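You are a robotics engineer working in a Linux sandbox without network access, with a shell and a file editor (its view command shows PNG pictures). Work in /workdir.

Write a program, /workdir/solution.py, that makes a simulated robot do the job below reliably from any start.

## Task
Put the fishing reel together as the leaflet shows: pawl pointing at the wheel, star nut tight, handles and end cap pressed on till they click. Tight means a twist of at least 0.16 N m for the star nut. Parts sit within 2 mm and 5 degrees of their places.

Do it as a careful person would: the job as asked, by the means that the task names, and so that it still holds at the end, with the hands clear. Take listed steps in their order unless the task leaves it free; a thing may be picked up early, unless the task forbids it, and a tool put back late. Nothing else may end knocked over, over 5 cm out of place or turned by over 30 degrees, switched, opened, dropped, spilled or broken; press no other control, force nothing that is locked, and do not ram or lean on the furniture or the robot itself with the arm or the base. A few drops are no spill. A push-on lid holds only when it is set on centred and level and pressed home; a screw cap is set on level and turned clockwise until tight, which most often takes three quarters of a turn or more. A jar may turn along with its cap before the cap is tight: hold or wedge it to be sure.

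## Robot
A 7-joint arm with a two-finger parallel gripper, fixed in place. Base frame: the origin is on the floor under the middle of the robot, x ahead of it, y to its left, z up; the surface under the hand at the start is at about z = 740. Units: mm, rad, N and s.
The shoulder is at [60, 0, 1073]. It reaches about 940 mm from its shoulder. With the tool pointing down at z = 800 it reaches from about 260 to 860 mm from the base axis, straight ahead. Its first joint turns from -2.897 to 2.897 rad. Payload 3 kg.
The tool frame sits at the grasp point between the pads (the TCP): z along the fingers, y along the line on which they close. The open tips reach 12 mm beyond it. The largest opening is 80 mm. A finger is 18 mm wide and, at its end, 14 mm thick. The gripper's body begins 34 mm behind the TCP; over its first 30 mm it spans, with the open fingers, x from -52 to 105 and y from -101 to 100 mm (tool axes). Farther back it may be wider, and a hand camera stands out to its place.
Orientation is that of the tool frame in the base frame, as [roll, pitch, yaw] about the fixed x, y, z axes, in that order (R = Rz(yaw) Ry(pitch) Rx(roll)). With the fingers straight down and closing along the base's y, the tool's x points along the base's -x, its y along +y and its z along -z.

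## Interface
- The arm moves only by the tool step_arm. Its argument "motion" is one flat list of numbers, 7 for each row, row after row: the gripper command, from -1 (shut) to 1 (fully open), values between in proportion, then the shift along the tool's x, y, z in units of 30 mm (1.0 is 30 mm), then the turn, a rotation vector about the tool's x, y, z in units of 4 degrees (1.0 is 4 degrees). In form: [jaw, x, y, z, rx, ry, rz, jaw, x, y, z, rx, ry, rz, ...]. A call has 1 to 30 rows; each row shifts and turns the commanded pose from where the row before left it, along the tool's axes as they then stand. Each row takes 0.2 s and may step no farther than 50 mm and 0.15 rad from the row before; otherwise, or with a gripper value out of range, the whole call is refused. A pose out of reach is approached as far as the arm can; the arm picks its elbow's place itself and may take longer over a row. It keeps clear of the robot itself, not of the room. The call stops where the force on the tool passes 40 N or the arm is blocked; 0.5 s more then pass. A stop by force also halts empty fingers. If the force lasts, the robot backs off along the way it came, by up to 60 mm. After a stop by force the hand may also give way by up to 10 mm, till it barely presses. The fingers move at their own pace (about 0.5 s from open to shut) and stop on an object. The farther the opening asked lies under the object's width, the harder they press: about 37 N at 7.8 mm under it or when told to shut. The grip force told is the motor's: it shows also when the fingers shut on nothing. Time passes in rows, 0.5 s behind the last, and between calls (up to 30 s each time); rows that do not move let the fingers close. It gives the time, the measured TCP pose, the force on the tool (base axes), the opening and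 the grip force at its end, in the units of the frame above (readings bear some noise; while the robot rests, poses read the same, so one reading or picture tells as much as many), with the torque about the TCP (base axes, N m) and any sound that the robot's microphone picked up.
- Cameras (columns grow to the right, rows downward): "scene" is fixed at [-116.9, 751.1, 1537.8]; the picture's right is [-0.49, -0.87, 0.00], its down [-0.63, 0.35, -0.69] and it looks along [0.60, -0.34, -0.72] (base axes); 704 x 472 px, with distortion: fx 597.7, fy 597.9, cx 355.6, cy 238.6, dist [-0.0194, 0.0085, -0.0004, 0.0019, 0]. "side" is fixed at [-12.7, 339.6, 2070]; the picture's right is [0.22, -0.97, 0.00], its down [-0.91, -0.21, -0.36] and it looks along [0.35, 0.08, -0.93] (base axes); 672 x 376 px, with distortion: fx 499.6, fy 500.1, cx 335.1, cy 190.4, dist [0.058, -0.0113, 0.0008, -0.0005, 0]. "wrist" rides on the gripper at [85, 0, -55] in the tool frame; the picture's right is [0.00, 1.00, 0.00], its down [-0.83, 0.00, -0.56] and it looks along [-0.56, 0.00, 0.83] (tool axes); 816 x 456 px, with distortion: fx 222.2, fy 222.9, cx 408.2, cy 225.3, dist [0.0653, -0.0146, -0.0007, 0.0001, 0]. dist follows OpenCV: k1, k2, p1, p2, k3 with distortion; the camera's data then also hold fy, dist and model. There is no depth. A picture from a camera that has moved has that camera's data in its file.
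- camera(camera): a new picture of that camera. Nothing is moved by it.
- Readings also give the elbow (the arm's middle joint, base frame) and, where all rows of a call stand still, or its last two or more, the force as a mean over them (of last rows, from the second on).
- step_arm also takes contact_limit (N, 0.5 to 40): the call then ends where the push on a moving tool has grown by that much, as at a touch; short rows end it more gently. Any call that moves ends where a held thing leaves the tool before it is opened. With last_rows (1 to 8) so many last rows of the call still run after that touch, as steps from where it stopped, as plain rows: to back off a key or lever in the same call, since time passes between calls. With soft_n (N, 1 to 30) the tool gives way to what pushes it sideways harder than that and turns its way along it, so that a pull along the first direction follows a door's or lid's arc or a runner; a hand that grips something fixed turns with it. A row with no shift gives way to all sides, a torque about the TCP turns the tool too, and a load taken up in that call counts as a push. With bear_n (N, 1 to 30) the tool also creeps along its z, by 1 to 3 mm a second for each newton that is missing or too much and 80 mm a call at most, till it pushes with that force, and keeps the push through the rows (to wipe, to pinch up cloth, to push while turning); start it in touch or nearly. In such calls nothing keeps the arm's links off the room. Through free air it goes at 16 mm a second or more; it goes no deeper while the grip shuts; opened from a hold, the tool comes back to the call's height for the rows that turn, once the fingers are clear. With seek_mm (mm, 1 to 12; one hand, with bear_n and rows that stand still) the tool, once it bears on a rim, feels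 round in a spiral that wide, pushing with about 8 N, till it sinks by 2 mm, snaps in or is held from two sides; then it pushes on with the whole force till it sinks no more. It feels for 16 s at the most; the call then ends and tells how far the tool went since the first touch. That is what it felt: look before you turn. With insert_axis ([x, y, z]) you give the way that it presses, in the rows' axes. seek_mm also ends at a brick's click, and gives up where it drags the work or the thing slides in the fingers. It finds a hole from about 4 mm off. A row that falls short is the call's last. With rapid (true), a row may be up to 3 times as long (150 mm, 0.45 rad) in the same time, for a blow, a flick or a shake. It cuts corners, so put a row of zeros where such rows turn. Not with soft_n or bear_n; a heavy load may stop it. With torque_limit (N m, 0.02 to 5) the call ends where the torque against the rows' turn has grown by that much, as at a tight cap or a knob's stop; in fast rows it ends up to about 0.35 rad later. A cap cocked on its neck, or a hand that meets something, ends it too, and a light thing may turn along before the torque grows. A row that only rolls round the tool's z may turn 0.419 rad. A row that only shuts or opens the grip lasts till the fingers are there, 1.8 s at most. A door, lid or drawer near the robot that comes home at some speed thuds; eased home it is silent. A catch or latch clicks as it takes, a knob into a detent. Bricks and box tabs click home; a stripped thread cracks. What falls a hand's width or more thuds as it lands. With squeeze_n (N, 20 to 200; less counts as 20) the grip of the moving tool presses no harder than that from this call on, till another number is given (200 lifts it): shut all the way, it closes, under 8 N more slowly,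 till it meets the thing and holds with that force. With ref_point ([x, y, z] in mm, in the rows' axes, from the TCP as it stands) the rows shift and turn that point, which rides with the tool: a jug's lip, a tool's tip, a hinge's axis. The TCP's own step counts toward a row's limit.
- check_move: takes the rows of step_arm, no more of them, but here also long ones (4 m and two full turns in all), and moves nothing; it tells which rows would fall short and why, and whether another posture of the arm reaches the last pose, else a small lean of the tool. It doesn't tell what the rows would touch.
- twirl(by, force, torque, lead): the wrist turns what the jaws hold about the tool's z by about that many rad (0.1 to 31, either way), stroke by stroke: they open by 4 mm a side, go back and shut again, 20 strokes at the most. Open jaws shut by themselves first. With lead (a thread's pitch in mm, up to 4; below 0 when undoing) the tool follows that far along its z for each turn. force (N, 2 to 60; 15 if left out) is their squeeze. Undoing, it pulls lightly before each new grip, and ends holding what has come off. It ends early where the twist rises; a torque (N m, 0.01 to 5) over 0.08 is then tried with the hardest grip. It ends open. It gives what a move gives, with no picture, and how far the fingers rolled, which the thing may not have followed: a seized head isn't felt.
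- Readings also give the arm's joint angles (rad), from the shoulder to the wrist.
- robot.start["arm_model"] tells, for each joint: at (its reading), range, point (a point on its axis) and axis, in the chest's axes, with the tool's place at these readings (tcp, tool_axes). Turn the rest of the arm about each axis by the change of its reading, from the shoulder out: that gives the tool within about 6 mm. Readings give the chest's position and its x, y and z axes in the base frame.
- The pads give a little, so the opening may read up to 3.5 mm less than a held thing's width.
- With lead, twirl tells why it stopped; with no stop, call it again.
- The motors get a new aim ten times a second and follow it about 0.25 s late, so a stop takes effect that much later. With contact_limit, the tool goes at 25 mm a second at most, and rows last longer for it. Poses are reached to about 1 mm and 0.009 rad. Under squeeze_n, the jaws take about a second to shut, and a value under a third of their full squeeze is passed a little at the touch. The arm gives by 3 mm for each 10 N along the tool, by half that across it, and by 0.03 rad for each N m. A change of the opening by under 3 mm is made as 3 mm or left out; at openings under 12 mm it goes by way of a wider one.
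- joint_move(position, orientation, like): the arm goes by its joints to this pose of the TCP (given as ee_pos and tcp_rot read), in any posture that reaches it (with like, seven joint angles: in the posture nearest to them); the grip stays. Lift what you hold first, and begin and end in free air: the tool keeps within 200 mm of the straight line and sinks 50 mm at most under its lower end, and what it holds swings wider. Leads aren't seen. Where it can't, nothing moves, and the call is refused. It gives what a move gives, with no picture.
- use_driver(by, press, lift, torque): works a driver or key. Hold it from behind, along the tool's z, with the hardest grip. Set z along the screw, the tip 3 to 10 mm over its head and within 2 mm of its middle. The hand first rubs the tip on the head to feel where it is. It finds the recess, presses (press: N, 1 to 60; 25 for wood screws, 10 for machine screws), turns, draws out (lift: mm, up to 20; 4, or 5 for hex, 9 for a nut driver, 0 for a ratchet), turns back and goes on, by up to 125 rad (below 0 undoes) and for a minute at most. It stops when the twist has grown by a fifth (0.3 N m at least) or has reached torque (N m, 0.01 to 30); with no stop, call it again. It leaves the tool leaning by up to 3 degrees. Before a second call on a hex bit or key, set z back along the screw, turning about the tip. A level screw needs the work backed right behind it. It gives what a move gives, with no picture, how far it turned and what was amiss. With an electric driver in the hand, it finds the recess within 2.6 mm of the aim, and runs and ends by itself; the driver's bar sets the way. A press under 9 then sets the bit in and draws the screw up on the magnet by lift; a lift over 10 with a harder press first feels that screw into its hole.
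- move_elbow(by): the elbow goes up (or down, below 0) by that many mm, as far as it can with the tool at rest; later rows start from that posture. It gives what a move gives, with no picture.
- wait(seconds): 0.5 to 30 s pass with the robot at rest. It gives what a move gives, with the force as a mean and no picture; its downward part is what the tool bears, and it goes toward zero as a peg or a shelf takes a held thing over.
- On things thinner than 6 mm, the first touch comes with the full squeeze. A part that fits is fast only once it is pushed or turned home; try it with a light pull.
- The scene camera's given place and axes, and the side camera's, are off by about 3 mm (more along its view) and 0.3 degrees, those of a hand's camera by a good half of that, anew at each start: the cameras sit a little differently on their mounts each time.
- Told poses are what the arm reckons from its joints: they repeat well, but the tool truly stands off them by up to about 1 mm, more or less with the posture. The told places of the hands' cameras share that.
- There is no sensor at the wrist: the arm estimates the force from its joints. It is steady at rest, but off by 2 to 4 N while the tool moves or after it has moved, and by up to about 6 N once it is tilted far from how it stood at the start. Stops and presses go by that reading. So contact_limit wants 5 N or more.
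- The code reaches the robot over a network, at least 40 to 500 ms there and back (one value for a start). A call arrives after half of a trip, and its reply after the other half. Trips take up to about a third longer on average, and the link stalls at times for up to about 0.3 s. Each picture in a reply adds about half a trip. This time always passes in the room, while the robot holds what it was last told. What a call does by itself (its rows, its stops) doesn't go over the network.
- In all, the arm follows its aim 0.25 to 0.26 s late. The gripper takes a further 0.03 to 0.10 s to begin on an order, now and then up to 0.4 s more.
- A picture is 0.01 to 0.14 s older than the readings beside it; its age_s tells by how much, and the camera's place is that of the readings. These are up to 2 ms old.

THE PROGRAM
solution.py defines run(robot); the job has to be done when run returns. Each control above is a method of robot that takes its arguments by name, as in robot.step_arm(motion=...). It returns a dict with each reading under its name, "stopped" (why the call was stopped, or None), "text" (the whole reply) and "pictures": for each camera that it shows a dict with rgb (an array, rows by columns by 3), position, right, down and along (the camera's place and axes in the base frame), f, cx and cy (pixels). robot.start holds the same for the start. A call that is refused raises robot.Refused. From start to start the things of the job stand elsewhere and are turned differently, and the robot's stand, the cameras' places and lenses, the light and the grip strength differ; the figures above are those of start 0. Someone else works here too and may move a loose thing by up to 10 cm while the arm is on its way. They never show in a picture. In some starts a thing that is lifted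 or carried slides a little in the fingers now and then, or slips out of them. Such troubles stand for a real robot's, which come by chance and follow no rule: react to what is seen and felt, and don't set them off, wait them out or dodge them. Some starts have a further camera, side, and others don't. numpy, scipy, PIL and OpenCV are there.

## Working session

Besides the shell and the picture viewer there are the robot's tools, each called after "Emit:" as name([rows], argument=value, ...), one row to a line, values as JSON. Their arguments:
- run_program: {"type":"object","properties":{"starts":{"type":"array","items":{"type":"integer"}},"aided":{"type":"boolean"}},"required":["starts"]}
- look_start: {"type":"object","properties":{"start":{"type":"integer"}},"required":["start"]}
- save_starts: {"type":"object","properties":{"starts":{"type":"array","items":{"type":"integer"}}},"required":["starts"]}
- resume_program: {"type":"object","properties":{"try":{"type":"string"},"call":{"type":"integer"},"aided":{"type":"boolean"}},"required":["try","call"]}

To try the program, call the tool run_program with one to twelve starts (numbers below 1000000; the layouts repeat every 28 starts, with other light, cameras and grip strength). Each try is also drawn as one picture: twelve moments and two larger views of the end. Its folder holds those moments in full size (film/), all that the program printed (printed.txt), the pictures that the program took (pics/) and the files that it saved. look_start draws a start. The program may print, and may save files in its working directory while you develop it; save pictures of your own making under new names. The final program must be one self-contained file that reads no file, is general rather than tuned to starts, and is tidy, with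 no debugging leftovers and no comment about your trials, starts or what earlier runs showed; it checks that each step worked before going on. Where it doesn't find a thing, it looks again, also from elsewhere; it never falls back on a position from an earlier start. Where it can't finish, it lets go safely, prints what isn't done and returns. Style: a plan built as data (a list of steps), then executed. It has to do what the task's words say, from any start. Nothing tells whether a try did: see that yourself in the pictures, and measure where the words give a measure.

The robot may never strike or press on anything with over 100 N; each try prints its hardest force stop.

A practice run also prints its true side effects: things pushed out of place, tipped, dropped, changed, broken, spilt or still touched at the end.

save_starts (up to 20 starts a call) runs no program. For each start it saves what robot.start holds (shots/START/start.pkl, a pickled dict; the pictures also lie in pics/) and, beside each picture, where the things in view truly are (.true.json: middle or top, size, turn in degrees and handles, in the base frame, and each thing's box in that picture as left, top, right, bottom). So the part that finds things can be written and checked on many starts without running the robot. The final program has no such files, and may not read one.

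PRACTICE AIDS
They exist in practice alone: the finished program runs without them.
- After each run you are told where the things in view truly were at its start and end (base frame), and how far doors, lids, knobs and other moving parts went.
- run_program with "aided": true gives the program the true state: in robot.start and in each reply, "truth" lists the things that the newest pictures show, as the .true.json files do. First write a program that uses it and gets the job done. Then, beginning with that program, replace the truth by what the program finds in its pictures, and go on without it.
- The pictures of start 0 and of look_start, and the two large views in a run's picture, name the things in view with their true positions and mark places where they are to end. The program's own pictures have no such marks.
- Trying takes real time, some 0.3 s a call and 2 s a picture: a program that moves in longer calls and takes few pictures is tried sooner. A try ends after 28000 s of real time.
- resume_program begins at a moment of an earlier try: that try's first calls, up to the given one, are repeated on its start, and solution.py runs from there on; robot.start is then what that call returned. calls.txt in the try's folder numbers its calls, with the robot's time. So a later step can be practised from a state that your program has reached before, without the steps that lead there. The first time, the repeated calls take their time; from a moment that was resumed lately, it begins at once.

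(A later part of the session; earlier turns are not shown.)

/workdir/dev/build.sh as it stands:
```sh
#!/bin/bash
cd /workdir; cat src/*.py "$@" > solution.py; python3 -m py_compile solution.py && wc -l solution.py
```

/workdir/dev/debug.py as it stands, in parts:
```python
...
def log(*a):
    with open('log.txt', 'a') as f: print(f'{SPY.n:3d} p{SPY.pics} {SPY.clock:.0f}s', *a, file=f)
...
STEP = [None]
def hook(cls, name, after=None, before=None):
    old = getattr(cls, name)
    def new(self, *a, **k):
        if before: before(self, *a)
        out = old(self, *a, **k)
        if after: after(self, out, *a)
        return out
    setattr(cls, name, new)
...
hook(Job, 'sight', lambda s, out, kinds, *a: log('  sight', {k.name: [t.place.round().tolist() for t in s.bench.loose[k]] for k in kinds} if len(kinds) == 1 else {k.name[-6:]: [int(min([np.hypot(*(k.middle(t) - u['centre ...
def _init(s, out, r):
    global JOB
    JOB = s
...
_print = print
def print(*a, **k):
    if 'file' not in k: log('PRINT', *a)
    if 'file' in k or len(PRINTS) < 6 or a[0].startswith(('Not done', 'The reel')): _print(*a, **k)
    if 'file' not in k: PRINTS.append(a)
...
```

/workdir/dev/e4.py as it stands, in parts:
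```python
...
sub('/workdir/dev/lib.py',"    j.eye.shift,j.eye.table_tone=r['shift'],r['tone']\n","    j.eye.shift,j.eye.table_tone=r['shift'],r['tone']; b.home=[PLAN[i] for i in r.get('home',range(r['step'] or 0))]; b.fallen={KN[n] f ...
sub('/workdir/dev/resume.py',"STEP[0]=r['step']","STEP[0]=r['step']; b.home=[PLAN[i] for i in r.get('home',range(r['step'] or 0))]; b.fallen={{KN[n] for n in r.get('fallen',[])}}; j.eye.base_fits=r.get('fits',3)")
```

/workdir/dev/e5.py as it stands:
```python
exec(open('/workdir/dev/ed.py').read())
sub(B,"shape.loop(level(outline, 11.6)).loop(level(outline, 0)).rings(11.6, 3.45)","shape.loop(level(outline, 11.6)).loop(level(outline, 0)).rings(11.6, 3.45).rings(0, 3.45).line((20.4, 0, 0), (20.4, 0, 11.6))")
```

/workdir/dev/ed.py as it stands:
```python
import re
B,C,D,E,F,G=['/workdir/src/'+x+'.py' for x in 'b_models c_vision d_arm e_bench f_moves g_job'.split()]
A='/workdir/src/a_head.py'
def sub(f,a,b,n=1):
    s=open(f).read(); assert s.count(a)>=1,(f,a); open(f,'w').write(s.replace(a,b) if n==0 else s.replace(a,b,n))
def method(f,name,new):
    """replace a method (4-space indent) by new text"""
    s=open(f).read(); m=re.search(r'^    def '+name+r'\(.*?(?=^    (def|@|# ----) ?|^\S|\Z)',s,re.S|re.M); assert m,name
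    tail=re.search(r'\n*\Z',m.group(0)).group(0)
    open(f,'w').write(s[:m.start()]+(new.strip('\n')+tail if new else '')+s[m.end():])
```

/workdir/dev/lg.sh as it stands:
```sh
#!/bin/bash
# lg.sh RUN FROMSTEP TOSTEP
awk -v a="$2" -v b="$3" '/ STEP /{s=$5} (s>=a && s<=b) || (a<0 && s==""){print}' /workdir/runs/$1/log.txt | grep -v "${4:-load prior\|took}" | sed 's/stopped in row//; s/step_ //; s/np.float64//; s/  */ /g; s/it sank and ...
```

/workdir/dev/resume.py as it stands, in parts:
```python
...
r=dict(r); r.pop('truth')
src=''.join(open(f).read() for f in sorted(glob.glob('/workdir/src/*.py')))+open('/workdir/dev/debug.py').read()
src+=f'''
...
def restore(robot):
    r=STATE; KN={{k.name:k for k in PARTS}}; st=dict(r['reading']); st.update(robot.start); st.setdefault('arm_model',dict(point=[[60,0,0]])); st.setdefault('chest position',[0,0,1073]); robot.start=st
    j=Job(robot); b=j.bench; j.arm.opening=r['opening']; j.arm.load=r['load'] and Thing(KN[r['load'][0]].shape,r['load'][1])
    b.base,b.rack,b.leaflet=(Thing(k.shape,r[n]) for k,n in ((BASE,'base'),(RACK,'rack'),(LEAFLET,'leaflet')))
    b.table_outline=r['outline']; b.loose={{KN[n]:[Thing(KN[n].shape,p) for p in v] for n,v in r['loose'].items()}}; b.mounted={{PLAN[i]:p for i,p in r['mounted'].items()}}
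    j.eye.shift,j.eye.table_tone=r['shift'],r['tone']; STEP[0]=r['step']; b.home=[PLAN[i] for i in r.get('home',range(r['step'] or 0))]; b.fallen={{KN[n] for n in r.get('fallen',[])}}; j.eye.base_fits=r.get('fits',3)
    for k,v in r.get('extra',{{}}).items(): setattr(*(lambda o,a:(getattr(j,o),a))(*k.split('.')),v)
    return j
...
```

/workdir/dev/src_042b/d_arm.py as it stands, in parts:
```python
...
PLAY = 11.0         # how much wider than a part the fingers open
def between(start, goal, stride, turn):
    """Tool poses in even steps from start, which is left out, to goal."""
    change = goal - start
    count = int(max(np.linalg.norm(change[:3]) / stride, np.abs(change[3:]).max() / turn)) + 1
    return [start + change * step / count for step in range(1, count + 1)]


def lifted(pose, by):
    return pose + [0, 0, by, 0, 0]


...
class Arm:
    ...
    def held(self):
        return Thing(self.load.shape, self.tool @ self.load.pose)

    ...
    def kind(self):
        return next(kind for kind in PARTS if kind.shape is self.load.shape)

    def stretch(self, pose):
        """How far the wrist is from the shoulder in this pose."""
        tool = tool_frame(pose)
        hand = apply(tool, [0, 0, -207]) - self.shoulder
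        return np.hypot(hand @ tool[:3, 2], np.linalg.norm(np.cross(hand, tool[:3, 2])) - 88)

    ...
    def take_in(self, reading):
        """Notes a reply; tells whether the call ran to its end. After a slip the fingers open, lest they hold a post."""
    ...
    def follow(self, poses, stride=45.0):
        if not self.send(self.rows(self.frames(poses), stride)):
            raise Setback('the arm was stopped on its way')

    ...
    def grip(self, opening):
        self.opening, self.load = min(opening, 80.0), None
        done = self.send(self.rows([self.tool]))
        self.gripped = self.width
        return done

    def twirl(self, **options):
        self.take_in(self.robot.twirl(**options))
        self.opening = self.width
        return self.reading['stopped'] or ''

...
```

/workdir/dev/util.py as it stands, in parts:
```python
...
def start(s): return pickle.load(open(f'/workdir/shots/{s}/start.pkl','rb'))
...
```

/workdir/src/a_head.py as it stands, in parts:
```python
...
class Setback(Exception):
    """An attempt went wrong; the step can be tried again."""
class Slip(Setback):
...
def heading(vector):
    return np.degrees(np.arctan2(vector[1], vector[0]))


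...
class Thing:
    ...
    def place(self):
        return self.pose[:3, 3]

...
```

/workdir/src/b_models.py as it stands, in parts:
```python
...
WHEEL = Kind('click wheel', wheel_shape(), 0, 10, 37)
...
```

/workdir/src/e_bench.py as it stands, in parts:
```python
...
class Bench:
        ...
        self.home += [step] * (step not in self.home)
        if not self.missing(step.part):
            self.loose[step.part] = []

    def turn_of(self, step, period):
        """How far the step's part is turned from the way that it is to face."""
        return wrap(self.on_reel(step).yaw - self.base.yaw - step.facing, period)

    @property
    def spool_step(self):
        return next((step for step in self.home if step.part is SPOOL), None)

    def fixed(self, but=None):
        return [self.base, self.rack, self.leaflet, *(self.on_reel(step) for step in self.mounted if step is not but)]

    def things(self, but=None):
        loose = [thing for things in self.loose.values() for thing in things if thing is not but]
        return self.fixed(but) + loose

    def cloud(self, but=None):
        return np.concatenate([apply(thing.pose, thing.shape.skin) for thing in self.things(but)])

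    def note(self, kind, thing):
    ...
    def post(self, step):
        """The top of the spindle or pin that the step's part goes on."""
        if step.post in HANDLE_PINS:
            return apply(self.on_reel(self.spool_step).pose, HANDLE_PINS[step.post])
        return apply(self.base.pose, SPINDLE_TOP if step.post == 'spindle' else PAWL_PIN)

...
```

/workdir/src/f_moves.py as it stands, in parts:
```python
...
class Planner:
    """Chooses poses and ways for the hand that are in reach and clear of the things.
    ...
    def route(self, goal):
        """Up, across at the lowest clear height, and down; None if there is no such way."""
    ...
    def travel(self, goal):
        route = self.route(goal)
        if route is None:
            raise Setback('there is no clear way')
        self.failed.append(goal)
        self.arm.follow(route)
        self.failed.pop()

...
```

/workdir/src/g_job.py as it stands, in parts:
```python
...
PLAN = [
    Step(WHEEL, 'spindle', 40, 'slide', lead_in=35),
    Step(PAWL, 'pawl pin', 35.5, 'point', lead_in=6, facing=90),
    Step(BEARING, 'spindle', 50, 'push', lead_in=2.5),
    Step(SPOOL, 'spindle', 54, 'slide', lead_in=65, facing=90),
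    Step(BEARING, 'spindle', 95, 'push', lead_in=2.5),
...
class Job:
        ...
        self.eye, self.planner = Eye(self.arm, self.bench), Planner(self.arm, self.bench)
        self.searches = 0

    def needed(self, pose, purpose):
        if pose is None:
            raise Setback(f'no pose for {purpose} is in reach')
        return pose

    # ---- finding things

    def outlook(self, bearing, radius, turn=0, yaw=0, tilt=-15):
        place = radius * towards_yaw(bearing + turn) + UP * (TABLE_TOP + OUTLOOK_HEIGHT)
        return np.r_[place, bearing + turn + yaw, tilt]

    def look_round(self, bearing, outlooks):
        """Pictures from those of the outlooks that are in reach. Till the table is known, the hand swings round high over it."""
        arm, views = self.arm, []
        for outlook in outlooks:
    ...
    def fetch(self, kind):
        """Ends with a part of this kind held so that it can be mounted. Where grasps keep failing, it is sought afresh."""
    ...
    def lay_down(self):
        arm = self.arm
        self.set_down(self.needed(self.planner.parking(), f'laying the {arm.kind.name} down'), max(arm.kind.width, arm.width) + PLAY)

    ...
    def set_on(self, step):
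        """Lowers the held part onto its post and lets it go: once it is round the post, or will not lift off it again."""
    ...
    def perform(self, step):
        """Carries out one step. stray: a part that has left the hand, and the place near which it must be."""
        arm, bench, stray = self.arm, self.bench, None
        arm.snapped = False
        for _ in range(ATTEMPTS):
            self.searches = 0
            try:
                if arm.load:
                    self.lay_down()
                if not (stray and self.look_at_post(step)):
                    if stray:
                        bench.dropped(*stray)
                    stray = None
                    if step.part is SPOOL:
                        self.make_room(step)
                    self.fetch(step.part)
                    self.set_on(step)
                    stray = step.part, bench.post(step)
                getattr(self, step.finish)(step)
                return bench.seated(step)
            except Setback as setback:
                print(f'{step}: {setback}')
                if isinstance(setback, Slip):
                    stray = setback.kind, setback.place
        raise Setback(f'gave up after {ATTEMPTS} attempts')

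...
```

View /workdir/viz/a.png

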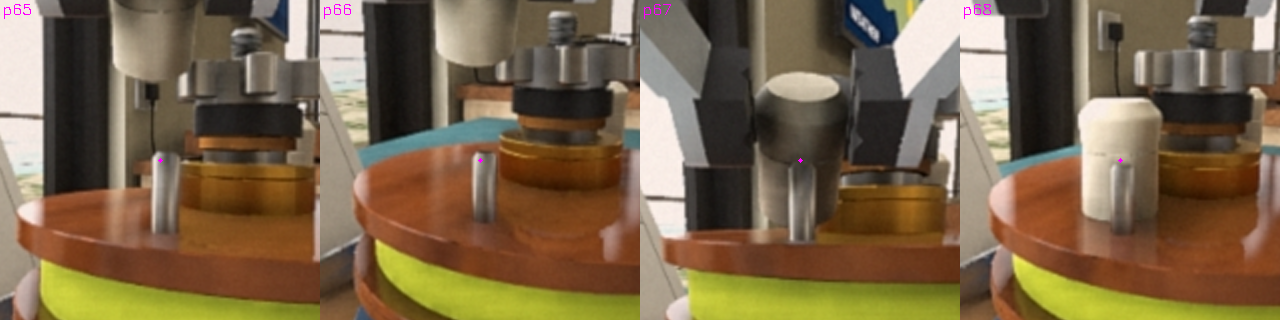

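```bash
cd /workdir && export OMP_NUM_THREADS=1 && python3 - <<'E'
exec(open('/workdir/dev/ed.py').read())
sub(D,'''    def stretch(self, pose):''','''    @property
    def is_wound_up(self):
        """Whether the elbow has swung so far round that the first joints near their stops."""
        first, _, third = np.degrees(self.reading['joint angles'][:3])
        return max(abs(first - heading(self.place)), abs(third)) > 95

    def stretch(self, pose):''')
sub(D,'''    def twirl(self, **options):''','''    def unwind(self):
        """Goes over to a posture like that of the start, with the tool ending where it is. It needs free air all round."""
        like = [np.radians(heading(self.place)), *self.robot.start['joint angles'][1:6], 0.0]
        try:
            self.take_in(self.robot.joint_move(position=self.reading['ee_pos'], orientation=self.reading['tcp_rot'], like=like))
        except self.robot.Refused as refusal:
            raise Setback(f'the arm cannot unwind: {refusal}') from refusal

    def twirl(self, **options):''')
sub(G,'''    # ---- finding things
''','''    def unwind(self):
        if self.arm.is_wound_up:
            self.planner.travel(lifted(self.outlook(heading(self.arm.place), 450, tilt=0), 80))
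            self.arm.unwind()

    # ---- finding things
''')
sub(G,'''            try:
                if arm.load:
                    self.lay_down()
                if not (stray''','''            try:
                self.unwind()
                if arm.load:
                    self.lay_down()
                if not (stray''')
sub(G,'''                    self.fetch(step.part)
                    self.set_on(step)''','''                    self.fetch(step.part)
                    self.unwind()
                    self.set_on(step)''')
s=open('/workdir/dev/debug.py').read()
s=s.replace("def _init(","hook(Arm, 'unwind', lambda s, out: log('  unwound', s.pose, s.reading['joint angles']), lambda s: log('  unwind', s.pose, s.reading['joint angles']))\ndef _init(")
open('/workdir/dev/debug.py','w').write(s)
s=open('/workdir/dev/resume.py').read()
s=s.replace("j=Job(robot); b=j.bench;","j=Job(robot); j.arm.reading=dict(st); st['joint angles']=[0.506, -0.342, 0.012, 2.32, 0.005, 1.162, 0.515]; b=j.bench;")
open('/workdir/dev/resume.py','w').write(s)
E
cat > dev/exp.py <<'E'
def experiment(j):
    log('wound',j.arm.is_wound_up); j.perform(PLAN[4]); _print('done',j.arm.reading['joint angles'])
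E
python3 dev/resume.py 043_start119 s4 dev/exp.py
```

```text
call 171
```

Emit:
resume_program(try="043_start119", call=171, aided=true)

```text
start 119: the program ran to its end; ended at 279 s after 50 calls; force stops 0; side effects: none; picture: runs/044_start119/film.png
truly, at the start (base frame, mm): toothed click wheel middle [505.0, 292.0, 745.0], turned -128.0 degrees; ball bearing middle [690.0, 390.0, 759.0], turned -90.0 degrees; wooden spool middle [382.0, 97.0, 763.0], turned -165.0 degrees; ball bearing middle [690.0, 290.0, 759.0], turned -90.0 degrees; leather drag washer middle [694.0, 342.0, 757.0], turned -91.0 degrees; black drag collar middle [572.0, 448.0, 744.0], turned 72.0 degrees; red pawl middle [413.0, 265.0, 746.0], turned 153.0 degrees; star nut middle [413.0, 448.0, 746.0], turned -64.0 degrees; brass end cap middle [513.0, -28.0, 749.0], turned -14.0 degrees; cream handle middle [541.0, -177.0, 751.0], turned -9.0 degrees; cream handle middle [658.0, -159.0, 751.0], turned -18.0 degrees
truly, at the end (base frame, mm): toothed click wheel middle [650.0, 120.0, 785.0], turned -148.0 degrees; ball bearing middle [650.0, 120.0, 838.0], turned -110.0 degrees; wooden spool middle [650.0, 121.0, 817.0], turned -90.0 degrees; ball bearing middle [650.0, 120.0, 794.0], turned -111.0 degrees; leather drag washer middle [694.0, 342.0, 757.0], turned -91.0 degrees; black drag collar middle [572.0, 448.0, 744.0], turned 72.0 degrees; red pawl middle [650.0, 85.0, 782.0], turned -90.0 degrees; star nut middle [413.0, 448.0, 746.0], turned -64.0 degrees; brass end cap middle [513.0, -28.0, 749.0], turned -14.0 degrees; cream handle middle [541.0, -177.0, 751.0], turned -9.0 degrees; cream handle middle [658.0, -159.0, 751.0], turned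 -18.0 degrees; reel leaflet middle [871.0, 221.0, 873.0], turned -83.0 degrees
done [0.113, 0.351, 0.091, 2.021, -0.045, 0.77, 0.054]
clock 278.9 real 72 cpu 6
```

```bash
cd /workdir && cat > dev/inject.py <<'E'

# ======== injected drops
_travel = Planner.travel
DROP = {}
def travel(s, goal):
    if 'rng' not in DROP:
        DROP['rng'] = rng = np.random.default_rng(int(abs(s.bench.loose[WHEEL][0].place[0]) * 1000) if s.bench.loose[WHEEL] else 0)
        DROP['steps'] = {10, int(rng.integers(8, 10)), *rng.choice(8, 3, replace=False).tolist()}
    if s.arm.load and STEP[0] in DROP['steps'] and np.linalg.norm((goal[:3] - s.bench.post(PLAN[STEP[0]]))[:2]) < 30 and np.linalg.norm((goal - s.arm.pose)[:2]) > 40:
        DROP['steps'].remove(STEP[0]); route = s.route(goal); corners = [s.arm.pose, *route]
        path = [p for a, b in zip(corners, route) for p in between(a, b, 15, 5) if np.abs(a - b).max() > 1]
        s.arm.follow(path[:1 + int(DROP['rng'].integers(int(len(path) * .9)))])
        slip = Slip(s.arm.kind, s.arm.held.place); s.arm.grip(s.arm.gripped + PLAY); SPY.wait(seconds=1.5); SPY.camera(camera='wrist')
        log('DROPPED', slip.kind.name, slip.place, [(t['centre'], t['tilt']) for t in SPY.truth if t['name'].endswith(slip.kind.name[-3:])])
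        raise slip
    return _travel(s, goal)
Planner.travel = travel
E
sed -i "s/len(PRINTS) < 6/len(PRINTS) < 0/" dev/debug.py; dev/build.sh dev/debug.py dev/inject.py
cat > dev/sum.sh <<'E'
#!/bin/bash
# sum.sh RUN : drops, setbacks and force stops of each start
for d in /workdir/runs/$1_*; do echo "== ${d##*start} $(tail -1 $d/log.txt | cut -c1-70)"; grep -E "STEP|DROPPED|PRINT|passed its|unwind" $d/log.txt | sed 's/np.float64//; s/  */ /g' | awk '/ STEP /{if(o)print "  s" s, t0 "-" $3, o; s=$5;t0=$3;o="";next} /DROPPED/{sub(/.*DROPPED /,""); gsub(/\.[0-9]*/,""); sub(/\[[^\]]*\]/,""); o=o " DROP " $0 ";";next} /passed its/{o=o " FORCE;";next} /unwind/{o=o " UNWIND;"; next} /slipped out|put together|Not done/{next} {sub(/.*: /,""); sub(/^the /,""); o=o " " substr($0,1,22) ";"} END{if(o)print "  s" s, t0 "-" $3, o}' | cut -c1-${W:-200}; done
E
chmod +x dev/sum.sh
```

```text
1950 solution.py
```

Emit:
run_program(starts=[131,132,133,134,135,136,137,138,139,140,141,142], aided=true)

```text
start 131: the program ran to its end; ended at 908 s after 522 calls; force stops 0; side effects: none; picture: runs/045_start131/film.png
truly, at the start (base frame, mm): toothed click wheel middle [423.0, 573.0, 745.0], turned -63.0 degrees; ball bearing middle [389.0, 728.0, 759.0], turned -45.0 degrees; wooden spool middle [720.0, 357.0, 763.0], turned -28.0 degrees; ball bearing middle [460.0, 658.0, 759.0], turned -45.0 degrees; leather drag washer middle [424.0, 693.0, 757.0], turned -45.0 degrees; black drag collar middle [257.0, 464.0, 744.0], turned -160.0 degrees; red pawl middle [369.0, 451.0, 746.0], turned 70.0 degrees; star nut middle [329.0, 594.0, 746.0], turned -75.0 degrees; brass end cap middle [432.0, 257.0, 749.0], turned -142.0 degrees; cream handle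 middle [612.0, 235.0, 751.0], turned -72.0 degrees; cream handle middle [635.0, 162.0, 751.0], turned -68.0 degrees
truly, at the end (base frame, mm): toothed click wheel middle [552.0, 509.0, 785.0], turned -120.0 degrees; ball bearing middle [552.0, 509.0, 839.0], turned -54.0 degrees; wooden spool middle [552.0, 509.0, 818.0], turned -46.0 degrees; ball bearing middle [552.0, 509.0, 794.0], turned -56.0 degrees; leather drag washer middle [551.0, 509.0, 845.0], turned -54.0 degrees; black drag collar middle [551.0, 510.0, 851.0], turned -167.0 degrees; red pawl middle [578.0, 485.0, 782.0], turned -63.0 degrees; star nut middle [552.0, 509.0, 863.0], turned -80.0 degrees; brass end cap middle [552.0, 509.0, 880.0], turned 64.0 degrees; cream handle middle [590.0, 471.0, 840.0], turned -83.0 degrees; cream handle middle [514.0, 548.0, 840.0], turned 169.0 degrees
The reel is put together.
clock 908.0 real 1080 cpu 101

start 132: the program ran to its end; ended at 1159 s after 2176 calls; force stops 0; side effects: none; picture: runs/045_start132/film.png
truly, at the start (base frame, mm): toothed click wheel middle [329.0, 514.0, 745.0], turned 25.0 degrees; ball bearing middle [389.0, 728.0, 759.0], turned -45.0 degrees; wooden spool middle [726.0, 417.0, 763.0], turned 48.0 degrees; ball bearing middle [460.0, 658.0, 759.0], turned -45.0 degrees; leather drag washer middle [424.0, 693.0, 757.0], turned -45.0 degrees; black drag collar middle [489.0, 708.0, 744.0], turned -26.0 degrees; red pawl middle [358.0, 420.0, 746.0], turned -59.0 degrees; star nut middle [175.0, 629.0, 746.0], turned 175.0 degrees; brass end cap middle [427.0, 370.0, 749.0], turned -158.0 degrees; cream handle middle [537.0, 342.0, 751.0], turned -161.0 degrees; cream handle middle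 [575.0, 271.0, 751.0], turned -68.0 degrees
truly, at the end (base frame, mm): toothed click wheel middle [551.0, 510.0, 785.0], turned 15.0 degrees; ball bearing middle [552.0, 509.0, 839.0], turned -55.0 degrees; wooden spool middle [552.0, 509.0, 818.0], turned 135.0 degrees; ball bearing middle [552.0, 509.0, 794.0], turned -45.0 degrees; leather drag washer middle [551.0, 509.0, 845.0], turned -55.0 degrees; black drag collar middle [551.0, 509.0, 851.0], turned -25.0 degrees; red pawl middle [576.0, 485.0, 782.0], turned -46.0 degrees; star nut middle [552.0, 509.0, 862.0], turned 170.0 degrees; brass end cap middle [552.0, 509.0, 880.0], turned -153.0 degrees; cream handle middle [514.0, 547.0, 839.0], turned 16.0 degrees; cream handle middle [590.0, 471.0, 841.0], turned -72.0 degrees
The reel is put together.
clock 1158.6 real 1444 cpu 152

start 133: the program ran to its end; ended at 955 s after 527 calls; force stops 0; side effects: none; picture: runs/045_start133/film.png
truly, at the start (base frame, mm): toothed click wheel middle [296.0, 583.0, 745.0], turned 164.0 degrees; ball bearing middle [318.0, 799.0, 759.0], turned -45.0 degrees; wooden spool middle [710.0, 396.0, 763.0], turned -35.0 degrees; ball bearing middle [389.0, 728.0, 759.0], turned -45.0 degrees; leather drag washer middle [356.0, 767.0, 757.0], turned -51.0 degrees; black drag collar middle [276.0, 670.0, 744.0], turned -125.0 degrees; red pawl middle [265.0, 489.0, 746.0], turned -180.0 degrees; star nut middle [127.0, 790.0, 746.0], turned 104.0 degrees; brass end cap middle [464.0, 428.0, 749.0], turned 130.0 degrees; cream handle middle [481.0, 364.0, 751.0], turned 50.0 degrees; cream handle middle [630.0, 269.0, 751.0], turned -70.0 degrees
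truly, at the end (base frame, mm): toothed click wheel middle [481.0, 580.0, 785.0], turned 133.0 degrees; ball bearing middle [481.0, 580.0, 794.0], turned -75.0 degrees; wooden spool middle [481.0, 579.0, 818.0], turned -45.0 degrees; ball bearing middle [481.0, 580.0, 839.0], turned -77.0 degrees; leather drag washer middle [480.0, 580.0, 845.0], turned -62.0 degrees; black drag collar middle [481.0, 580.0, 851.0], turned -160.0 degrees; star nut middle [481.0, 580.0, 863.0], turned 49.0 degrees; brass end cap middle [481.0, 580.0, 880.0], turned 135.0 degrees; cream handle middle [519.0, 541.0, 840.0], turned -77.0 degrees; cream handle middle [443.0, 618.0, 840.0], turned -47.0 degrees
The reel is put together.
clock 954.9 real 1066 cpu 78

start 134: the program ran to its end; ended at 2015 s after 1025 calls; force stops 0; side effects: none; picture: runs/045_start134/film.png
truly, at the start (base frame, mm): toothed click wheel middle [533.0, 104.0, 745.0], turned -62.0 degrees; ball bearing middle [690.0, 240.0, 759.0], turned -90.0 degrees; wooden spool middle [771.0, -357.0, 763.0], turned 96.0 degrees; ball bearing middle [690.0, 148.0, 758.0], turned -94.0 degrees; leather drag washer middle [698.0, 195.0, 757.0], turned -100.0 degrees; black drag collar middle [445.0, 194.0, 744.0], turned -69.0 degrees; red pawl middle [607.0, 161.0, 746.0], turned 133.0 degrees; star nut middle [494.0, 262.0, 746.0], turned -111.0 degrees; brass end cap middle [457.0, -165.0, 749.0], turned 65.0 degrees; cream handle middle [557.0, -157.0, 751.0], turned -81.0 degrees; cream handle middle [428.0, -243.0, 751.0], turned 175.0 degrees
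truly, at the end (base frame, mm): toothed click wheel middle [651.0, -30.0, 785.0], turned -90.0 degrees; ball bearing middle [650.0, -30.0, 794.0], turned -130.0 degrees; wooden spool middle [650.0, -30.0, 818.0], turned -91.0 degrees; ball bearing middle [650.0, -30.0, 839.0], turned -3.0 degrees; leather drag washer middle [650.0, -30.0, 844.0], turned 169.0 degrees; black drag collar middle [650.0, -30.0, 851.0], turned -84.0 degrees; red pawl middle [649.0, -65.0, 782.0], turned -88.0 degrees; star nut middle [650.0, -30.0, 862.0], turned -121.0 degrees; brass end cap middle [650.0, -30.0, 880.0], turned 70.0 degrees; cream handle middle [650.0, -84.0, 840.0], turned -99.0 degrees; cream handle middle [651.0, 24.0, 839.0], turned 122.0 degrees; reel leaflet middle [873.0, -17.0, 873.0], turned -93.0 degrees
The reel is put together.
clock 2014.6 real 2016 cpu 372

start 135: the program ran to its end; ended at 955 s after 578 calls; force stops 0; side effects: none; picture: runs/045_start135/film.png
truly, at the start (base frame, mm): toothed click wheel middle [792.0, 26.0, 745.0], turned -129.0 degrees; ball bearing middle [740.0, 190.0, 759.0], turned -90.0 degrees; wooden spool middle [698.0, -315.0, 763.0], turned -63.0 degrees; ball bearing middle [740.0, 90.0, 759.0], turned -90.0 degrees; leather drag washer middle [740.0, 140.0, 757.0], turned -90.0 degrees; black drag collar middle [571.0, -102.0, 744.0], turned 75.0 degrees; red pawl middle [604.0, 94.0, 746.0], turned 111.0 degrees; star nut middle [643.0, 194.0, 746.0], turned 24.0 degrees; brass end cap middle [561.0, -262.0, 749.0], turned -123.0 degrees; cream handle middle [499.0, -288.0, 751.0], turned 7.0 degrees; cream handle middle [556.0, -443.0, 751.0], turned 12.0 degrees
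truly, at the end (base frame, mm): toothed click wheel middle [700.0, -80.0, 785.0], turned -123.0 degrees; ball bearing middle [700.0, -80.0, 839.0], turned 13.0 degrees; wooden spool middle [700.0, -80.0, 818.0], turned -89.0 degrees; ball bearing middle [700.0, -80.0, 794.0], turned -135.0 degrees; leather drag washer middle [700.0, -79.0, 845.0], turned -88.0 degrees; black drag collar middle [700.0, -79.0, 851.0], turned 60.0 degrees; red pawl middle [701.0, -114.0, 782.0], turned -92.0 degrees; star nut middle [700.0, -80.0, 863.0], turned 0.0 degrees; brass end cap middle [700.0, -80.0, 880.0], turned -98.0 degrees; cream handle middle [699.0, -26.0, 840.0], turned -144.0 degrees; cream handle middle [701.0, -134.0, 840.0], turned -100.0 degrees
The reel is put together.
clock 955.0 real 1131 cpu 99

start 136: the program ran to its end; ended at 1059 s after 631 calls; force stops 0; side effects: none; picture: runs/045_start136/film.png
truly, at the start (base frame, mm): toothed click wheel middle [530.0, -358.0, 745.0], turned -96.0 degrees; ball bearing middle [658.0, -318.0, 759.0], turned -135.0 degrees; wooden spool middle [298.0, -682.0, 763.0], turned -9.0 degrees; ball bearing middle [587.0, -389.0, 759.0], turned -135.0 degrees; leather drag washer middle [631.0, -366.0, 757.0], turned -138.0 degrees; black drag collar middle [284.0, -325.0, 744.0], turned -141.0 degrees; red pawl middle [400.0, -317.0, 746.0], turned 118.0 degrees; star nut middle [520.0, -198.0, 746.0], turned -71.0 degrees; brass end cap middle [203.0, -364.0, 749.0], turned 126.0 degrees; cream handle middle [153.0, -448.0, 751.0], turned 96.0 degrees; cream handle middle [110.0, -581.0, 751.0], turned -11.0 degrees
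truly, at the end (base frame, mm): toothed click wheel middle [438.0, -481.0, 785.0], turned -107.0 degrees; ball bearing middle [439.0, -481.0, 794.0], turned -161.0 degrees; wooden spool middle [439.0, -481.0, 818.0], turned 45.0 degrees; ball bearing middle [439.0, -481.0, 839.0], turned -161.0 degrees; leather drag washer middle [439.0, -480.0, 845.0], turned -148.0 degrees; black drag collar middle [439.0, -480.0, 851.0], turned -135.0 degrees; red pawl middle [414.0, -505.0, 782.0], turned -133.0 degrees; star nut middle [438.0, -481.0, 863.0], turned -100.0 degrees; brass end cap middle [438.0, -481.0, 880.0], turned 178.0 degrees; cream handle middle [477.0, -442.0, 840.0], turned -41.0 degrees; cream handle middle [401.0, -519.0, 840.0], turned 32.0 degrees
The reel is put together.
clock 1058.6 real 1209 cpu 132

start 137: the program ran to its end; ended at 1129 s after 585 calls; force stops 0; side effects: none; picture: runs/045_start137/film.png
truly, at the start (base frame, mm): toothed click wheel middle [611.0, 124.0, 745.0], turned -95.0 degrees; ball bearing middle [690.0, 240.0, 759.0], turned -90.0 degrees; wooden spool middle [698.0, -227.0, 763.0], turned -175.0 degrees; ball bearing middle [690.0, 140.0, 759.0], turned -90.0 degrees; leather drag washer middle [690.0, 190.0, 757.0], turned -90.0 degrees; black drag collar middle [650.0, 341.0, 744.0], turned 88.0 degrees; red pawl middle [490.0, -15.0, 746.0], turned -68.0 degrees; star nut middle [369.0, 224.0, 746.0], turned -47.0 degrees; brass end cap middle [476.0, -138.0, 749.0], turned 139.0 degrees; cream handle middle [403.0, -134.0, 751.0], turned -40.0 degrees; cream handle middle [427.0, -275.0, 751.0], turned -170.0 degrees
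truly, at the end (base frame, mm): toothed click wheel middle [650.0, -30.0, 785.0], turned -109.0 degrees; ball bearing middle [650.0, -30.0, 839.0], turned -89.0 degrees; wooden spool middle [650.0, -31.0, 817.0], turned -90.0 degrees; ball bearing middle [650.0, -30.0, 794.0], turned -118.0 degrees; leather drag washer middle [650.0, -30.0, 845.0], turned -104.0 degrees; black drag collar middle [650.0, -30.0, 851.0], turned -86.0 degrees; red pawl middle [650.0, -65.0, 782.0], turned -89.0 degrees; star nut middle [650.0, -30.0, 862.0], turned -60.0 degrees; brass end cap middle [650.0, -30.0, 880.0], turned 153.0 degrees; cream handle middle [649.0, 23.0, 840.0], turned -37.0 degrees; cream handle middle [650.0, -85.0, 840.0], turned 82.0 degrees
The reel is put together.
clock 1129.3 real 1221 cpu 107

start 138: the program ran to its end; ended at 907 s after 546 calls; force stops 0; side effects: none; picture: runs/045_start138/film.png
truly, at the start (base frame, mm): toothed click wheel middle [465.0, 531.0, 745.0], turned -79.0 degrees; ball bearing middle [424.0, 693.0, 759.0], turned -45.0 degrees; wooden spool middle [816.0, 270.0, 763.0], turned -15.0 degrees; ball bearing middle [495.0, 622.0, 759.0], turned -45.0 degrees; leather drag washer middle [462.0, 669.0, 756.0], turned -46.0 degrees; black drag collar middle [396.0, 477.0, 744.0], turned -149.0 degrees; red pawl middle [245.0, 519.0, 746.0], turned -137.0 degrees; star nut middle [339.0, 563.0, 746.0], turned -14.0 degrees; brass end cap middle [608.0, 267.0, 749.0], turned -26.0 degrees; cream handle middle [667.0, 340.0, 751.0], turned 132.0 degrees; cream handle middle [597.0, 128.0, 751.0], turned 138.0 degrees
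truly, at the end (base frame, mm): toothed click wheel middle [587.0, 474.0, 785.0], turned -172.0 degrees; ball bearing middle [587.0, 474.0, 839.0], turned -106.0 degrees; wooden spool middle [587.0, 473.0, 818.0], turned -46.0 degrees; ball bearing middle [587.0, 474.0, 794.0], turned -65.0 degrees; leather drag washer middle [587.0, 474.0, 845.0], turned -122.0 degrees; black drag collar middle [587.0, 474.0, 851.0], turned -163.0 degrees; red pawl middle [612.0, 450.0, 782.0], turned -45.0 degrees; star nut middle [587.0, 474.0, 863.0], turned -20.0 degrees; brass end cap middle [587.0, 474.0, 880.0], turned -28.0 degrees; cream handle middle [625.0, 434.0, 840.0], turned -70.0 degrees; cream handle middle [549.0, 512.0, 840.0], turned -81.0 degrees
The reel is put together.
clock 906.6 real 1106 cpu 71

start 139: the program ran to its end; ended at 314 s after 177 calls; force stops 1, the hardest at 125 N; side effects: none; picture: runs/045_start139/film.png
truly, at the start (base frame, mm): toothed click wheel middle [645.0, 200.0, 745.0], turned 18.0 degrees; ball bearing middle [740.0, 240.0, 759.0], turned -90.0 degrees; wooden spool middle [747.0, -220.0, 763.0], turned 58.0 degrees; ball bearing middle [740.0, 140.0, 759.0], turned -90.0 degrees; leather drag washer middle [740.0, 190.0, 757.0], turned -90.0 degrees; black drag collar middle [437.0, 178.0, 744.0], turned 38.0 degrees; red pawl middle [506.0, 68.0, 746.0], turned 111.0 degrees; star nut middle [646.0, 119.0, 746.0], turned 0.0 degrees; brass end cap middle [574.0, -88.0, 749.0], turned -52.0 degrees; cream handle middle [561.0, -232.0, 751.0], turned 12.0 degrees; cream handle middle [493.0, -254.0, 751.0], turned -177.0 degrees
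truly, at the end (base frame, mm): toothed click wheel middle [700.0, -30.0, 785.0], turned -13.0 degrees; ball bearing middle [740.0, 240.0, 759.0], turned -90.0 degrees; wooden spool middle [747.0, -220.0, 763.0], turned 58.0 degrees; ball bearing middle [740.0, 140.0, 759.0], turned -90.0 degrees; leather drag washer middle [740.0, 190.0, 757.0], turned -90.0 degrees; black drag collar middle [437.0, 178.0, 744.0], turned 38.0 degrees; red pawl middle [591.0, 205.0, 745.0], turned 119.0 degrees; star nut middle [623.0, 213.0, 746.0], turned 0.0 degrees; brass end cap middle [574.0, -88.0, 749.0], turned -52.0 degrees; cream handle middle [561.0, -232.0, 751.0], turned 12.0 degrees; cream handle middle [493.0, -254.0, 751.0], turned -177.0 degrees
Not done: pawl on the pawl pin, bearing on the spindle, spool on the spindle, bearing on the spindle, washer on the spindle, collar on the spindle, star nut on the spindle, handle on the right pin, handle on the left pin, end cap on the spindle
clock 313.9 real 339 cpu 47

start 140: the program ran to its end; ended at 1000 s after 482 calls; force stops 0; side effects: none; picture: runs/045_start140/film.png
truly, at the start (base frame, mm): toothed click wheel middle [344.0, 559.0, 745.0], turned 113.0 degrees; ball bearing middle [354.0, 764.0, 759.0], turned -45.0 degrees; wooden spool middle [682.0, 403.0, 763.0], turned -46.0 degrees; ball bearing middle [424.0, 693.0, 759.0], turned -45.0 degrees; leather drag washer middle [393.0, 733.0, 757.0], turned -39.0 degrees; black drag collar middle [328.0, 401.0, 744.0], turned -135.0 degrees; red pawl middle [312.0, 633.0, 746.0], turned -130.0 degrees; star nut middle [196.0, 414.0, 746.0], turned 111.0 degrees; brass end cap middle [496.0, 296.0, 749.0], turned -105.0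 degrees; cream handle middle [615.0, 274.0, 751.0], turned 30.0 degrees; cream handle middle [453.0, 210.0, 751.0], turned 105.0 degrees
truly, at the end (base frame, mm): toothed click wheel middle [516.0, 544.0, 785.0], turned 59.0 degrees; ball bearing middle [516.0, 544.0, 794.0], turned -69.0 degrees; wooden spool middle [516.0, 544.0, 818.0], turned -46.0 degrees; ball bearing middle [516.0, 545.0, 839.0], turned -74.0 degrees; leather drag washer middle [516.0, 545.0, 845.0], turned -74.0 degrees; black drag collar middle [516.0, 545.0, 851.0], turned -134.0 degrees; red pawl middle [540.0, 520.0, 782.0], turned -46.0 degrees; star nut middle [516.0, 544.0, 863.0], turned 110.0 degrees; brass end cap middle [516.0, 544.0, 880.0], turned -87.0 degrees; cream handle middle [479.0, 583.0, 839.0], turned 58.0 degrees; cream handle middle [554.0, 505.0, 840.0], turned -82.0 degrees
The reel is put together.
clock 999.5 real 1126 cpu 82

start 141: the program ran to its end; ended at 852 s after 433 calls; force stops 0; side effects: none; picture: runs/045_start141/film.png
truly, at the start (base frame, mm): toothed click wheel middle [569.0, 392.0, 745.0], turned -112.0 degrees; ball bearing middle [690.0, 490.0, 759.0], turned -90.0 degrees; wooden spool middle [725.0, -114.0, 763.0], turned 103.0 degrees; ball bearing middle [690.0, 390.0, 759.0], turned -90.0 degrees; leather drag washer middle [706.0, 441.0, 757.0], turned -90.0 degrees; black drag collar middle [482.0, 523.0, 744.0], turned 165.0 degrees; red pawl middle [498.0, 398.0, 746.0], turned -152.0 degrees; star nut middle [575.0, 467.0, 746.0], turned -7.0 degrees; brass end cap middle [555.0, 48.0, 749.0], turned 21.0 degrees; cream handle middle [474.0, 4.0, 751.0], turned 88.0 degrees; cream handle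 middle [422.0, 36.0, 751.0], turned -161.0 degrees
truly, at the end (base frame, mm): toothed click wheel middle [650.0, 220.0, 785.0], turned -137.0 degrees; ball bearing middle [650.0, 220.0, 839.0], turned -99.0 degrees; wooden spool middle [650.0, 220.0, 818.0], turned 90.0 degrees; ball bearing middle [650.0, 220.0, 794.0], turned -92.0 degrees; leather drag washer middle [650.0, 221.0, 845.0], turned -101.0 degrees; black drag collar middle [650.0, 220.0, 851.0], turned 140.0 degrees; red pawl middle [650.0, 185.0, 782.0], turned -90.0 degrees; star nut middle [650.0, 220.0, 863.0], turned -39.0 degrees; brass end cap middle [650.0, 220.0, 880.0], turned 31.0 degrees; cream handle middle [650.0, 274.0, 839.0], turned 125.0 degrees; cream handle middle [650.0, 166.0, 840.0], turned -119.0 degrees
The reel is put together.
clock 852.0 real 963 cpu 60

start 142: the program ran to its end; ended at 1087 s after 593 calls; force stops 0; side effects: none; picture: runs/045_start142/film.png
truly, at the start (base frame, mm): toothed click wheel middle [421.0, 534.0, 745.0], turned 89.0 degrees; ball bearing middle [424.0, 693.0, 759.0], turned -45.0 degrees; wooden spool middle [774.0, 266.0, 763.0], turned 158.0 degrees; ball bearing middle [495.0, 622.0, 759.0], turned -45.0 degrees; leather drag washer middle [459.0, 664.0, 756.0], turned -54.0 degrees; black drag collar middle [346.0, 465.0, 744.0], turned -167.0 degrees; red pawl middle [517.0, 362.0, 746.0], turned 91.0 degrees; star nut middle [296.0, 533.0, 746.0], turned -22.0 degrees; brass end cap middle [415.0, 398.0, 749.0], turned -11.0 degrees; cream handle middle [460.0, 260.0, 751.0], turned 120.0 degrees; cream handle middle [559.0, 145.0, 751.0], turned 87.0 degrees
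truly, at the end (base frame, mm): toothed click wheel middle [587.0, 474.0, 785.0], turned 124.0 degrees; ball bearing middle [588.0, 474.0, 838.0], turned -79.0 degrees; wooden spool middle [587.0, 474.0, 818.0], turned 137.0 degrees; ball bearing middle [587.0, 474.0, 794.0], turned -64.0 degrees; leather drag washer middle [587.0, 473.0, 844.0], turned -148.0 degrees; black drag collar middle [587.0, 473.0, 851.0], turned -171.0 degrees; red pawl middle [612.0, 449.0, 782.0], turned -46.0 degrees; star nut middle [587.0, 474.0, 862.0], turned -20.0 degrees; brass end cap middle [415.0, 398.0, 749.0], turned -11.0 degrees; cream handle middle [626.0, 437.0, 840.0], turned -81.0 degrees; cream handle middle [638.0, 580.0, 751.0], turned 40.0 degrees; reel leaflet middle [823.0, 576.0, 873.0], turned -42.0 degrees
Not done: handle on the left pin, end cap on the spindle
clock 1073.9 real 1238 cpu 212
```

```bash
cd /workdir && W=170 dev/sum.sh 045 | awk '/^==/{print; next} {n=gsub(/;/,";"); split($2,a,"-"); if (n>1 || a[2]+0-a[1]>190) print}'; W=150 dev/lg.sh 045_start139 1 1 "load\|check" | head -40
```

```text
== 131 522 p91 908s PRINT The reel is put together.
== 132 2176 p126 1159s PRINT The reel is put together.
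  s1 68s-416s  DROP pawl  [([353, 429, 746], 0)]; no pose for setting th; pawl is out of reach; no pawl is seen; no pawl is seen; no pawl is seen; no pawl is seen;
== 133 527 p97 955s PRINT The reel is put together.
== 134 1025 p251 2015s PRINT The reel is put together.
  s4 346s-1507s  DROP bearing  [([650, -30, 794], 1), ([737, 159, 753], 90)]; fingers did not close ; fingers did not close ; fingers did not close ; fingers did not clos
== 135 578 p92 955s PRINT The reel is put together.
  s4 286s-413s  DROP bearing  [([816, 48, 744], 0), ([700, -80, 794], 0)]; fingers landed on some;
== 136 631 p115 1059s PRINT The reel is put together.
== 137 585 p105 1129s PRINT The reel is put together.
== 138 546 p91 907s PRINT The reel is put together.
== 139 177 p30 314s PRINT Not done: pawl on the pawl pin, bearing on the spin
  s1 76s-314s  DROP pawl  [([632, 19, 777], 90)]; FORCE; fingers did not close ; fingers landed on some; fingers landed on some; fingers landed on some; fingers landed on
== 140 482 p91 1000s PRINT The reel is put together.
  s7 424s-666s  DROP star nut  [([195, 413, 746], 0)];
== 141 433 p76 852s PRINT The reel is put together.
  s7 407s-649s  DROP star nut  [([591, 412, 746], 0)];
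== 142 593 p134 1074s PRINT Not done: handle on the left pin, end cap on the 
  s9 669s-1074s  DROP handle  [([626, 437, 840], 0), ([638, 580, 751], 86)]; handle is out of reach; handle is out of reach; handle is out of reach; handle is out of reac
 44 p11 76s STEP 1 pawl on the pawl pin
 45 p11 76s plan grasp [502.2 73.6 759.5 -70.5 26. ] (True,)
 47 p12 82s measure pawl 1 0.82 [506. 68.5 746. ] lean 0 ERR [0. 0.5 0. ] tilt 0 dyaw -0.7 yaw -69
 48 p12 82s plan grasp [503.8 74.6 759.5 -69.7 26. ] (True,)
 54 p12 92s took w 13.1
 55 p12 92s plan mounting [699.2 -72.9 795.4 90.3 25.9] 
 57 p12 101s release [-67.8 50.2 122.9]
 58 p12 102s [631.3 -22.7 928.3] F [-0.6 1.5 -0.6] w 24.1 ['heard: thud'] 
 60 p13 105s DROPPED pawl [631.4 -22.8 908.4] [([632.0, 19.0, 777.0], 90)]
 60 p13 105s PRINT pawl on the pawl pin: the pawl slipped out of the fingers
 61 p13 105s plan viewing [699.2 -73. 861.5 90. 0. ] 
 63 p14 109s base [701. -31.3 740. ] 0.0
 63 p14 109s inspect 0.36 None None
 64 p14 109s plan grasp [631.4 -22.8 794.5 0. 28. ] (True,)
 66 p15 115s measure pawl 1 0.01 [623.2 -17. 773.1] lean 87 ERR [ -8.8 -36. -3.9] tilt 90 dyaw 18
 66 p15 115s measure pawl 1 0.58 [633.6 19.6 773.1] lean 87 ERR [ 1.6 0.6 -3.9] tilt 90 dyaw 93
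 67 p15 115s plan viewing [627.7 20.9 820.4 -30. 0. ] 
 69 p16 121s measure pawl 2 0.54 [633.7 18.4 773.1] lean 88 ERR [ 1.7 -0.6 -3.9] tilt 90 dyaw 91
 69 p16 121s plan grasp None (True,)
 69 p16 121s plan grasp None (False,)
 71 p16 121s plan tipping (array([627.8, 20. , 788.8, -16.1, 0. ]), array([707.8, 163.8, 768.3, -90. , 0. ])) 
 76 p16 132s took w 11.7
 79 p16 141s release [ 1.4 237.4 -32.3]
 81 p16 144s plan grasp None (True,)
 81 p16 144s plan grasp None (False,)
 82 p16 144s plan viewing [708.4 164.4 798.5 0. 0. ] 
 84 p17 148s measure pawl 1 0.78 [696.5 156.3 745.1] lean 88 ERR [-0.5 -0.7 0.1] tilt 90 dyaw 89
 84 p17 148s plan grasp None (True,)
 84 p17 148s plan grasp None (False,)
 84 p17 148s plan tipping None 
 85 p17 148s plan pinch [691.9 162.4 754. 0. 0. ] 
 89 p17 157s [696.1 163.7 765.8] F [-1.8 -0.4 3.6] w 0.0 1: the force on the tool passed its limit at 125 N (the readings are from after the stop) 
 90 p17 158s PRINT pawl on the pawl pin: the fingers did not close on the pawl
 90 p17 158s plan grasp None (True,)
 90 p17 158s plan grasp None (False,)
 91 p17 158s plan viewing [696.9 162.4 792.4 -60. 0. ] 
 93 p18 162s measure pawl 1 0.74 [701.5 156.6 745.1] lean 88 ERR [0.5 0.6 0.1] tilt 90 dyaw 89
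 93 p18 162s plan grasp None (True,)
 93 p18 162s plan grasp None (False,)
 93 p18 162s plan tipping None 
```

```bash
cd /workdir && W=110 dev/lg.sh 045_start139 1 1 "load\|check\|plan grasp None\|viewing\|tipping None" | sed -n '27,42p'; echo; grep -E "DROPPED|inspect" runs/045_start131/log.txt | head -9 | sed 's/np.float64//; s/  */ /g' | cut -c1-130; echo; W=130 dev/lg.sh 045_start132 1 1 "load\|check\|viewing\|sight" | sed -n '8,30p'; grep -c check runs/045_start132/log.txt; grep unw runs/045_start*/log.txt | cut -c1-150
```

```text
100 p18 178s [695.5 163. 770.8] F [-0.7 0.4 0.3] w 0.0 3: the held thing left the tool 
100 p18 178s release [ -7.9 235. -27.8]
101 p18 180s PRINT pawl on the pawl pin: the pawl slipped out of the fingers
104 p19 184s base [701. -31.3 740. ] 0.0
104 p19 184s inspect 0.29 None None
105 p19 184s plan grasp [693.1 162. 759.5 0. 28. ] (True,)
107 p20 191s measure pawl 1 0.77 [702.4 157.9 745.1] lean 88 ERR [-0.6 -1.1 0.1] tilt 90 dyaw 89
108 p20 191s plan pinch [697.4 164. 754. 0. 0. ] 
112 p20 199s [697.8 164.3 760.5] F [-4.6 -0.8 10.3] w 15.8 
113 p20 201s [697.7 164.1 774.7] F [-0.6 -1.2 -1.1] w 0.0 3: the held thing left the tool 
113 p20 201s release [ -4.6 236.8 -24.2]
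114 p20 202s PRINT pawl on the pawl pin: the pawl slipped out of the fingers
117 p21 206s base [700.6 -31.5 740. ] -0.0
117 p21 206s inspect 0.3 None None
118 p21 206s plan grasp [696.3 163.9 759.5 0. 28. ] (True,)
120 p22 211s measure pawl 1 0.68 [700.6 152.3 745.1] lean 88 ERR [-0.4 -0.7 0.1] tilt 90 dyaw 90

 35 p9 55s DROPPED click wheel [421.9 571.2 901.8] [([422.0, 572.0, 745.0], 0)]
 38 p10 58s inspect 0.09 None None
 69 p16 100s inspect 0.61 0.8 [551.1 507.5 785.8] lean 2 ERR [-0.9 -1.5 0.8] tilt 0
 97 p19 140s DROPPED pawl [351.1 449.1 803.7] [([345.0, 452.0, 746.0], 0)]
100 p20 143s inspect 0.26 None None
125 p25 183s inspect 0.63 0.2 [576.6 482.9 781.8] lean 0 ERR [ 0.6 -1.1 -0.2] tilt 0 dyaw -0.8 yaw 87
134 p26 192s inspect 0.75 0.6 [576.5 482.9 782.1] lean 0 ERR [ 0.5 -1.1 0.1] tilt 0 dyaw -0.1 yaw 90
159 p30 228s inspect 0.91 85.3 [551.4 508.5 879.3] lean 1 ERR [-0.6 -0.5 0.3] tilt 2
189 p32 277s DROPPED spool [593.9 469.8 903.1] [([589.0, 464.0, 840.0], 57)]

 60 p15 85s DROPPED pawl [361.3 413.3 803.9] [([353.0, 429.0, 746.0], 0)]
 60 p15 85s PRINT pawl on the pawl pin: the pawl slipped out of the fingers
 63 p16 89s base [551.7 509.2 740. ] 45.0
 63 p16 89s inspect 0.26 None None
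 64 p16 89s plan grasp [361.3 413.3 759.5 0. 28. ] (True,)
 66 p17 95s measure pawl 1 0.76 [352.9 429.8 746. ] lean 0 ERR [-0.1 0.8 0. ] tilt 0 dyaw -0.3 yaw 73
 67 p17 95s plan grasp [355.9 424. 759.5 117.7 28. ] (True,)
 69 p18 100s measure pawl 2 0.81 [352.9 428.2 746. ] lean 0 ERR [-0.1 -0.8 0. ] tilt 0 dyaw 0.6 yaw 73
 70 p18 100s plan grasp [356. 422.5 759.5 118.6 28. ] (True,)
 75 p18 108s took w 13.2
 76 p18 108s plan mounting None 
 76 p18 108s PRINT pawl on the pawl pin: no pose for setting the pawl on the pawl pin is in reach
 78 p18 108s plan parking [325. 500. 760.1 120. 27.9] 
 81 p18 116s [325.4 499.4 760. ] F [1. 1.3 2.4] w 13.2 14: TOUCH 
 81 p18 116s release [-256. 20.1 -45.6]
 84 p18 118s plan grasp [325.2 499.8 759.4 119.6 28.1] (True,)
 86 p19 120s measure pawl 1 0.84 [321.7 505.6 746. ] lean 0 ERR [-0.3 -0.4 0. ] tilt 0 dyaw 0.4 yaw 74
 89 p19 120s plan grasp None (True,)
101 p19 120s plan grasp None (False,)
113 p19 120s plan pinch None 
185 p19 120s plan dragging None 
185 p19 120s PRINT pawl on the pawl pin: the pawl is out of reach
192 p20 120s plan grasp None (True,)
1607
runs/045_start136/log.txt:283 p50 436s   unwind [ 387.3 -226.5 1108.6  -29.9    0.1] [-1.953, -1.11, 0.983, 2.388, 0.845, 1.588, -0.824]
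runs/045_start136/log.txt:284 p50 439s   unwound [ 387.8 -226.5 1108.5  -29.8    0. ] [-0.613, -0.487, 0.005, 2.463, 0.007, 1.166, -0.091]
runs/045_start137/log.txt:498 p89 998s   unwind [ 417.8 -164.9 1109.2  -21.5   -0. ] [0.588, -0.796, -0.833, 2.436, -0.578, 1.351, 0.45]
runs/045_start137/log.txt:499 p89 1000s   unwound [ 418.  -165.3 1109.   -21.7    0.1] [0.084, -0.562, -0.45, 2.466, -0.257, 1.201, 0.168]
```

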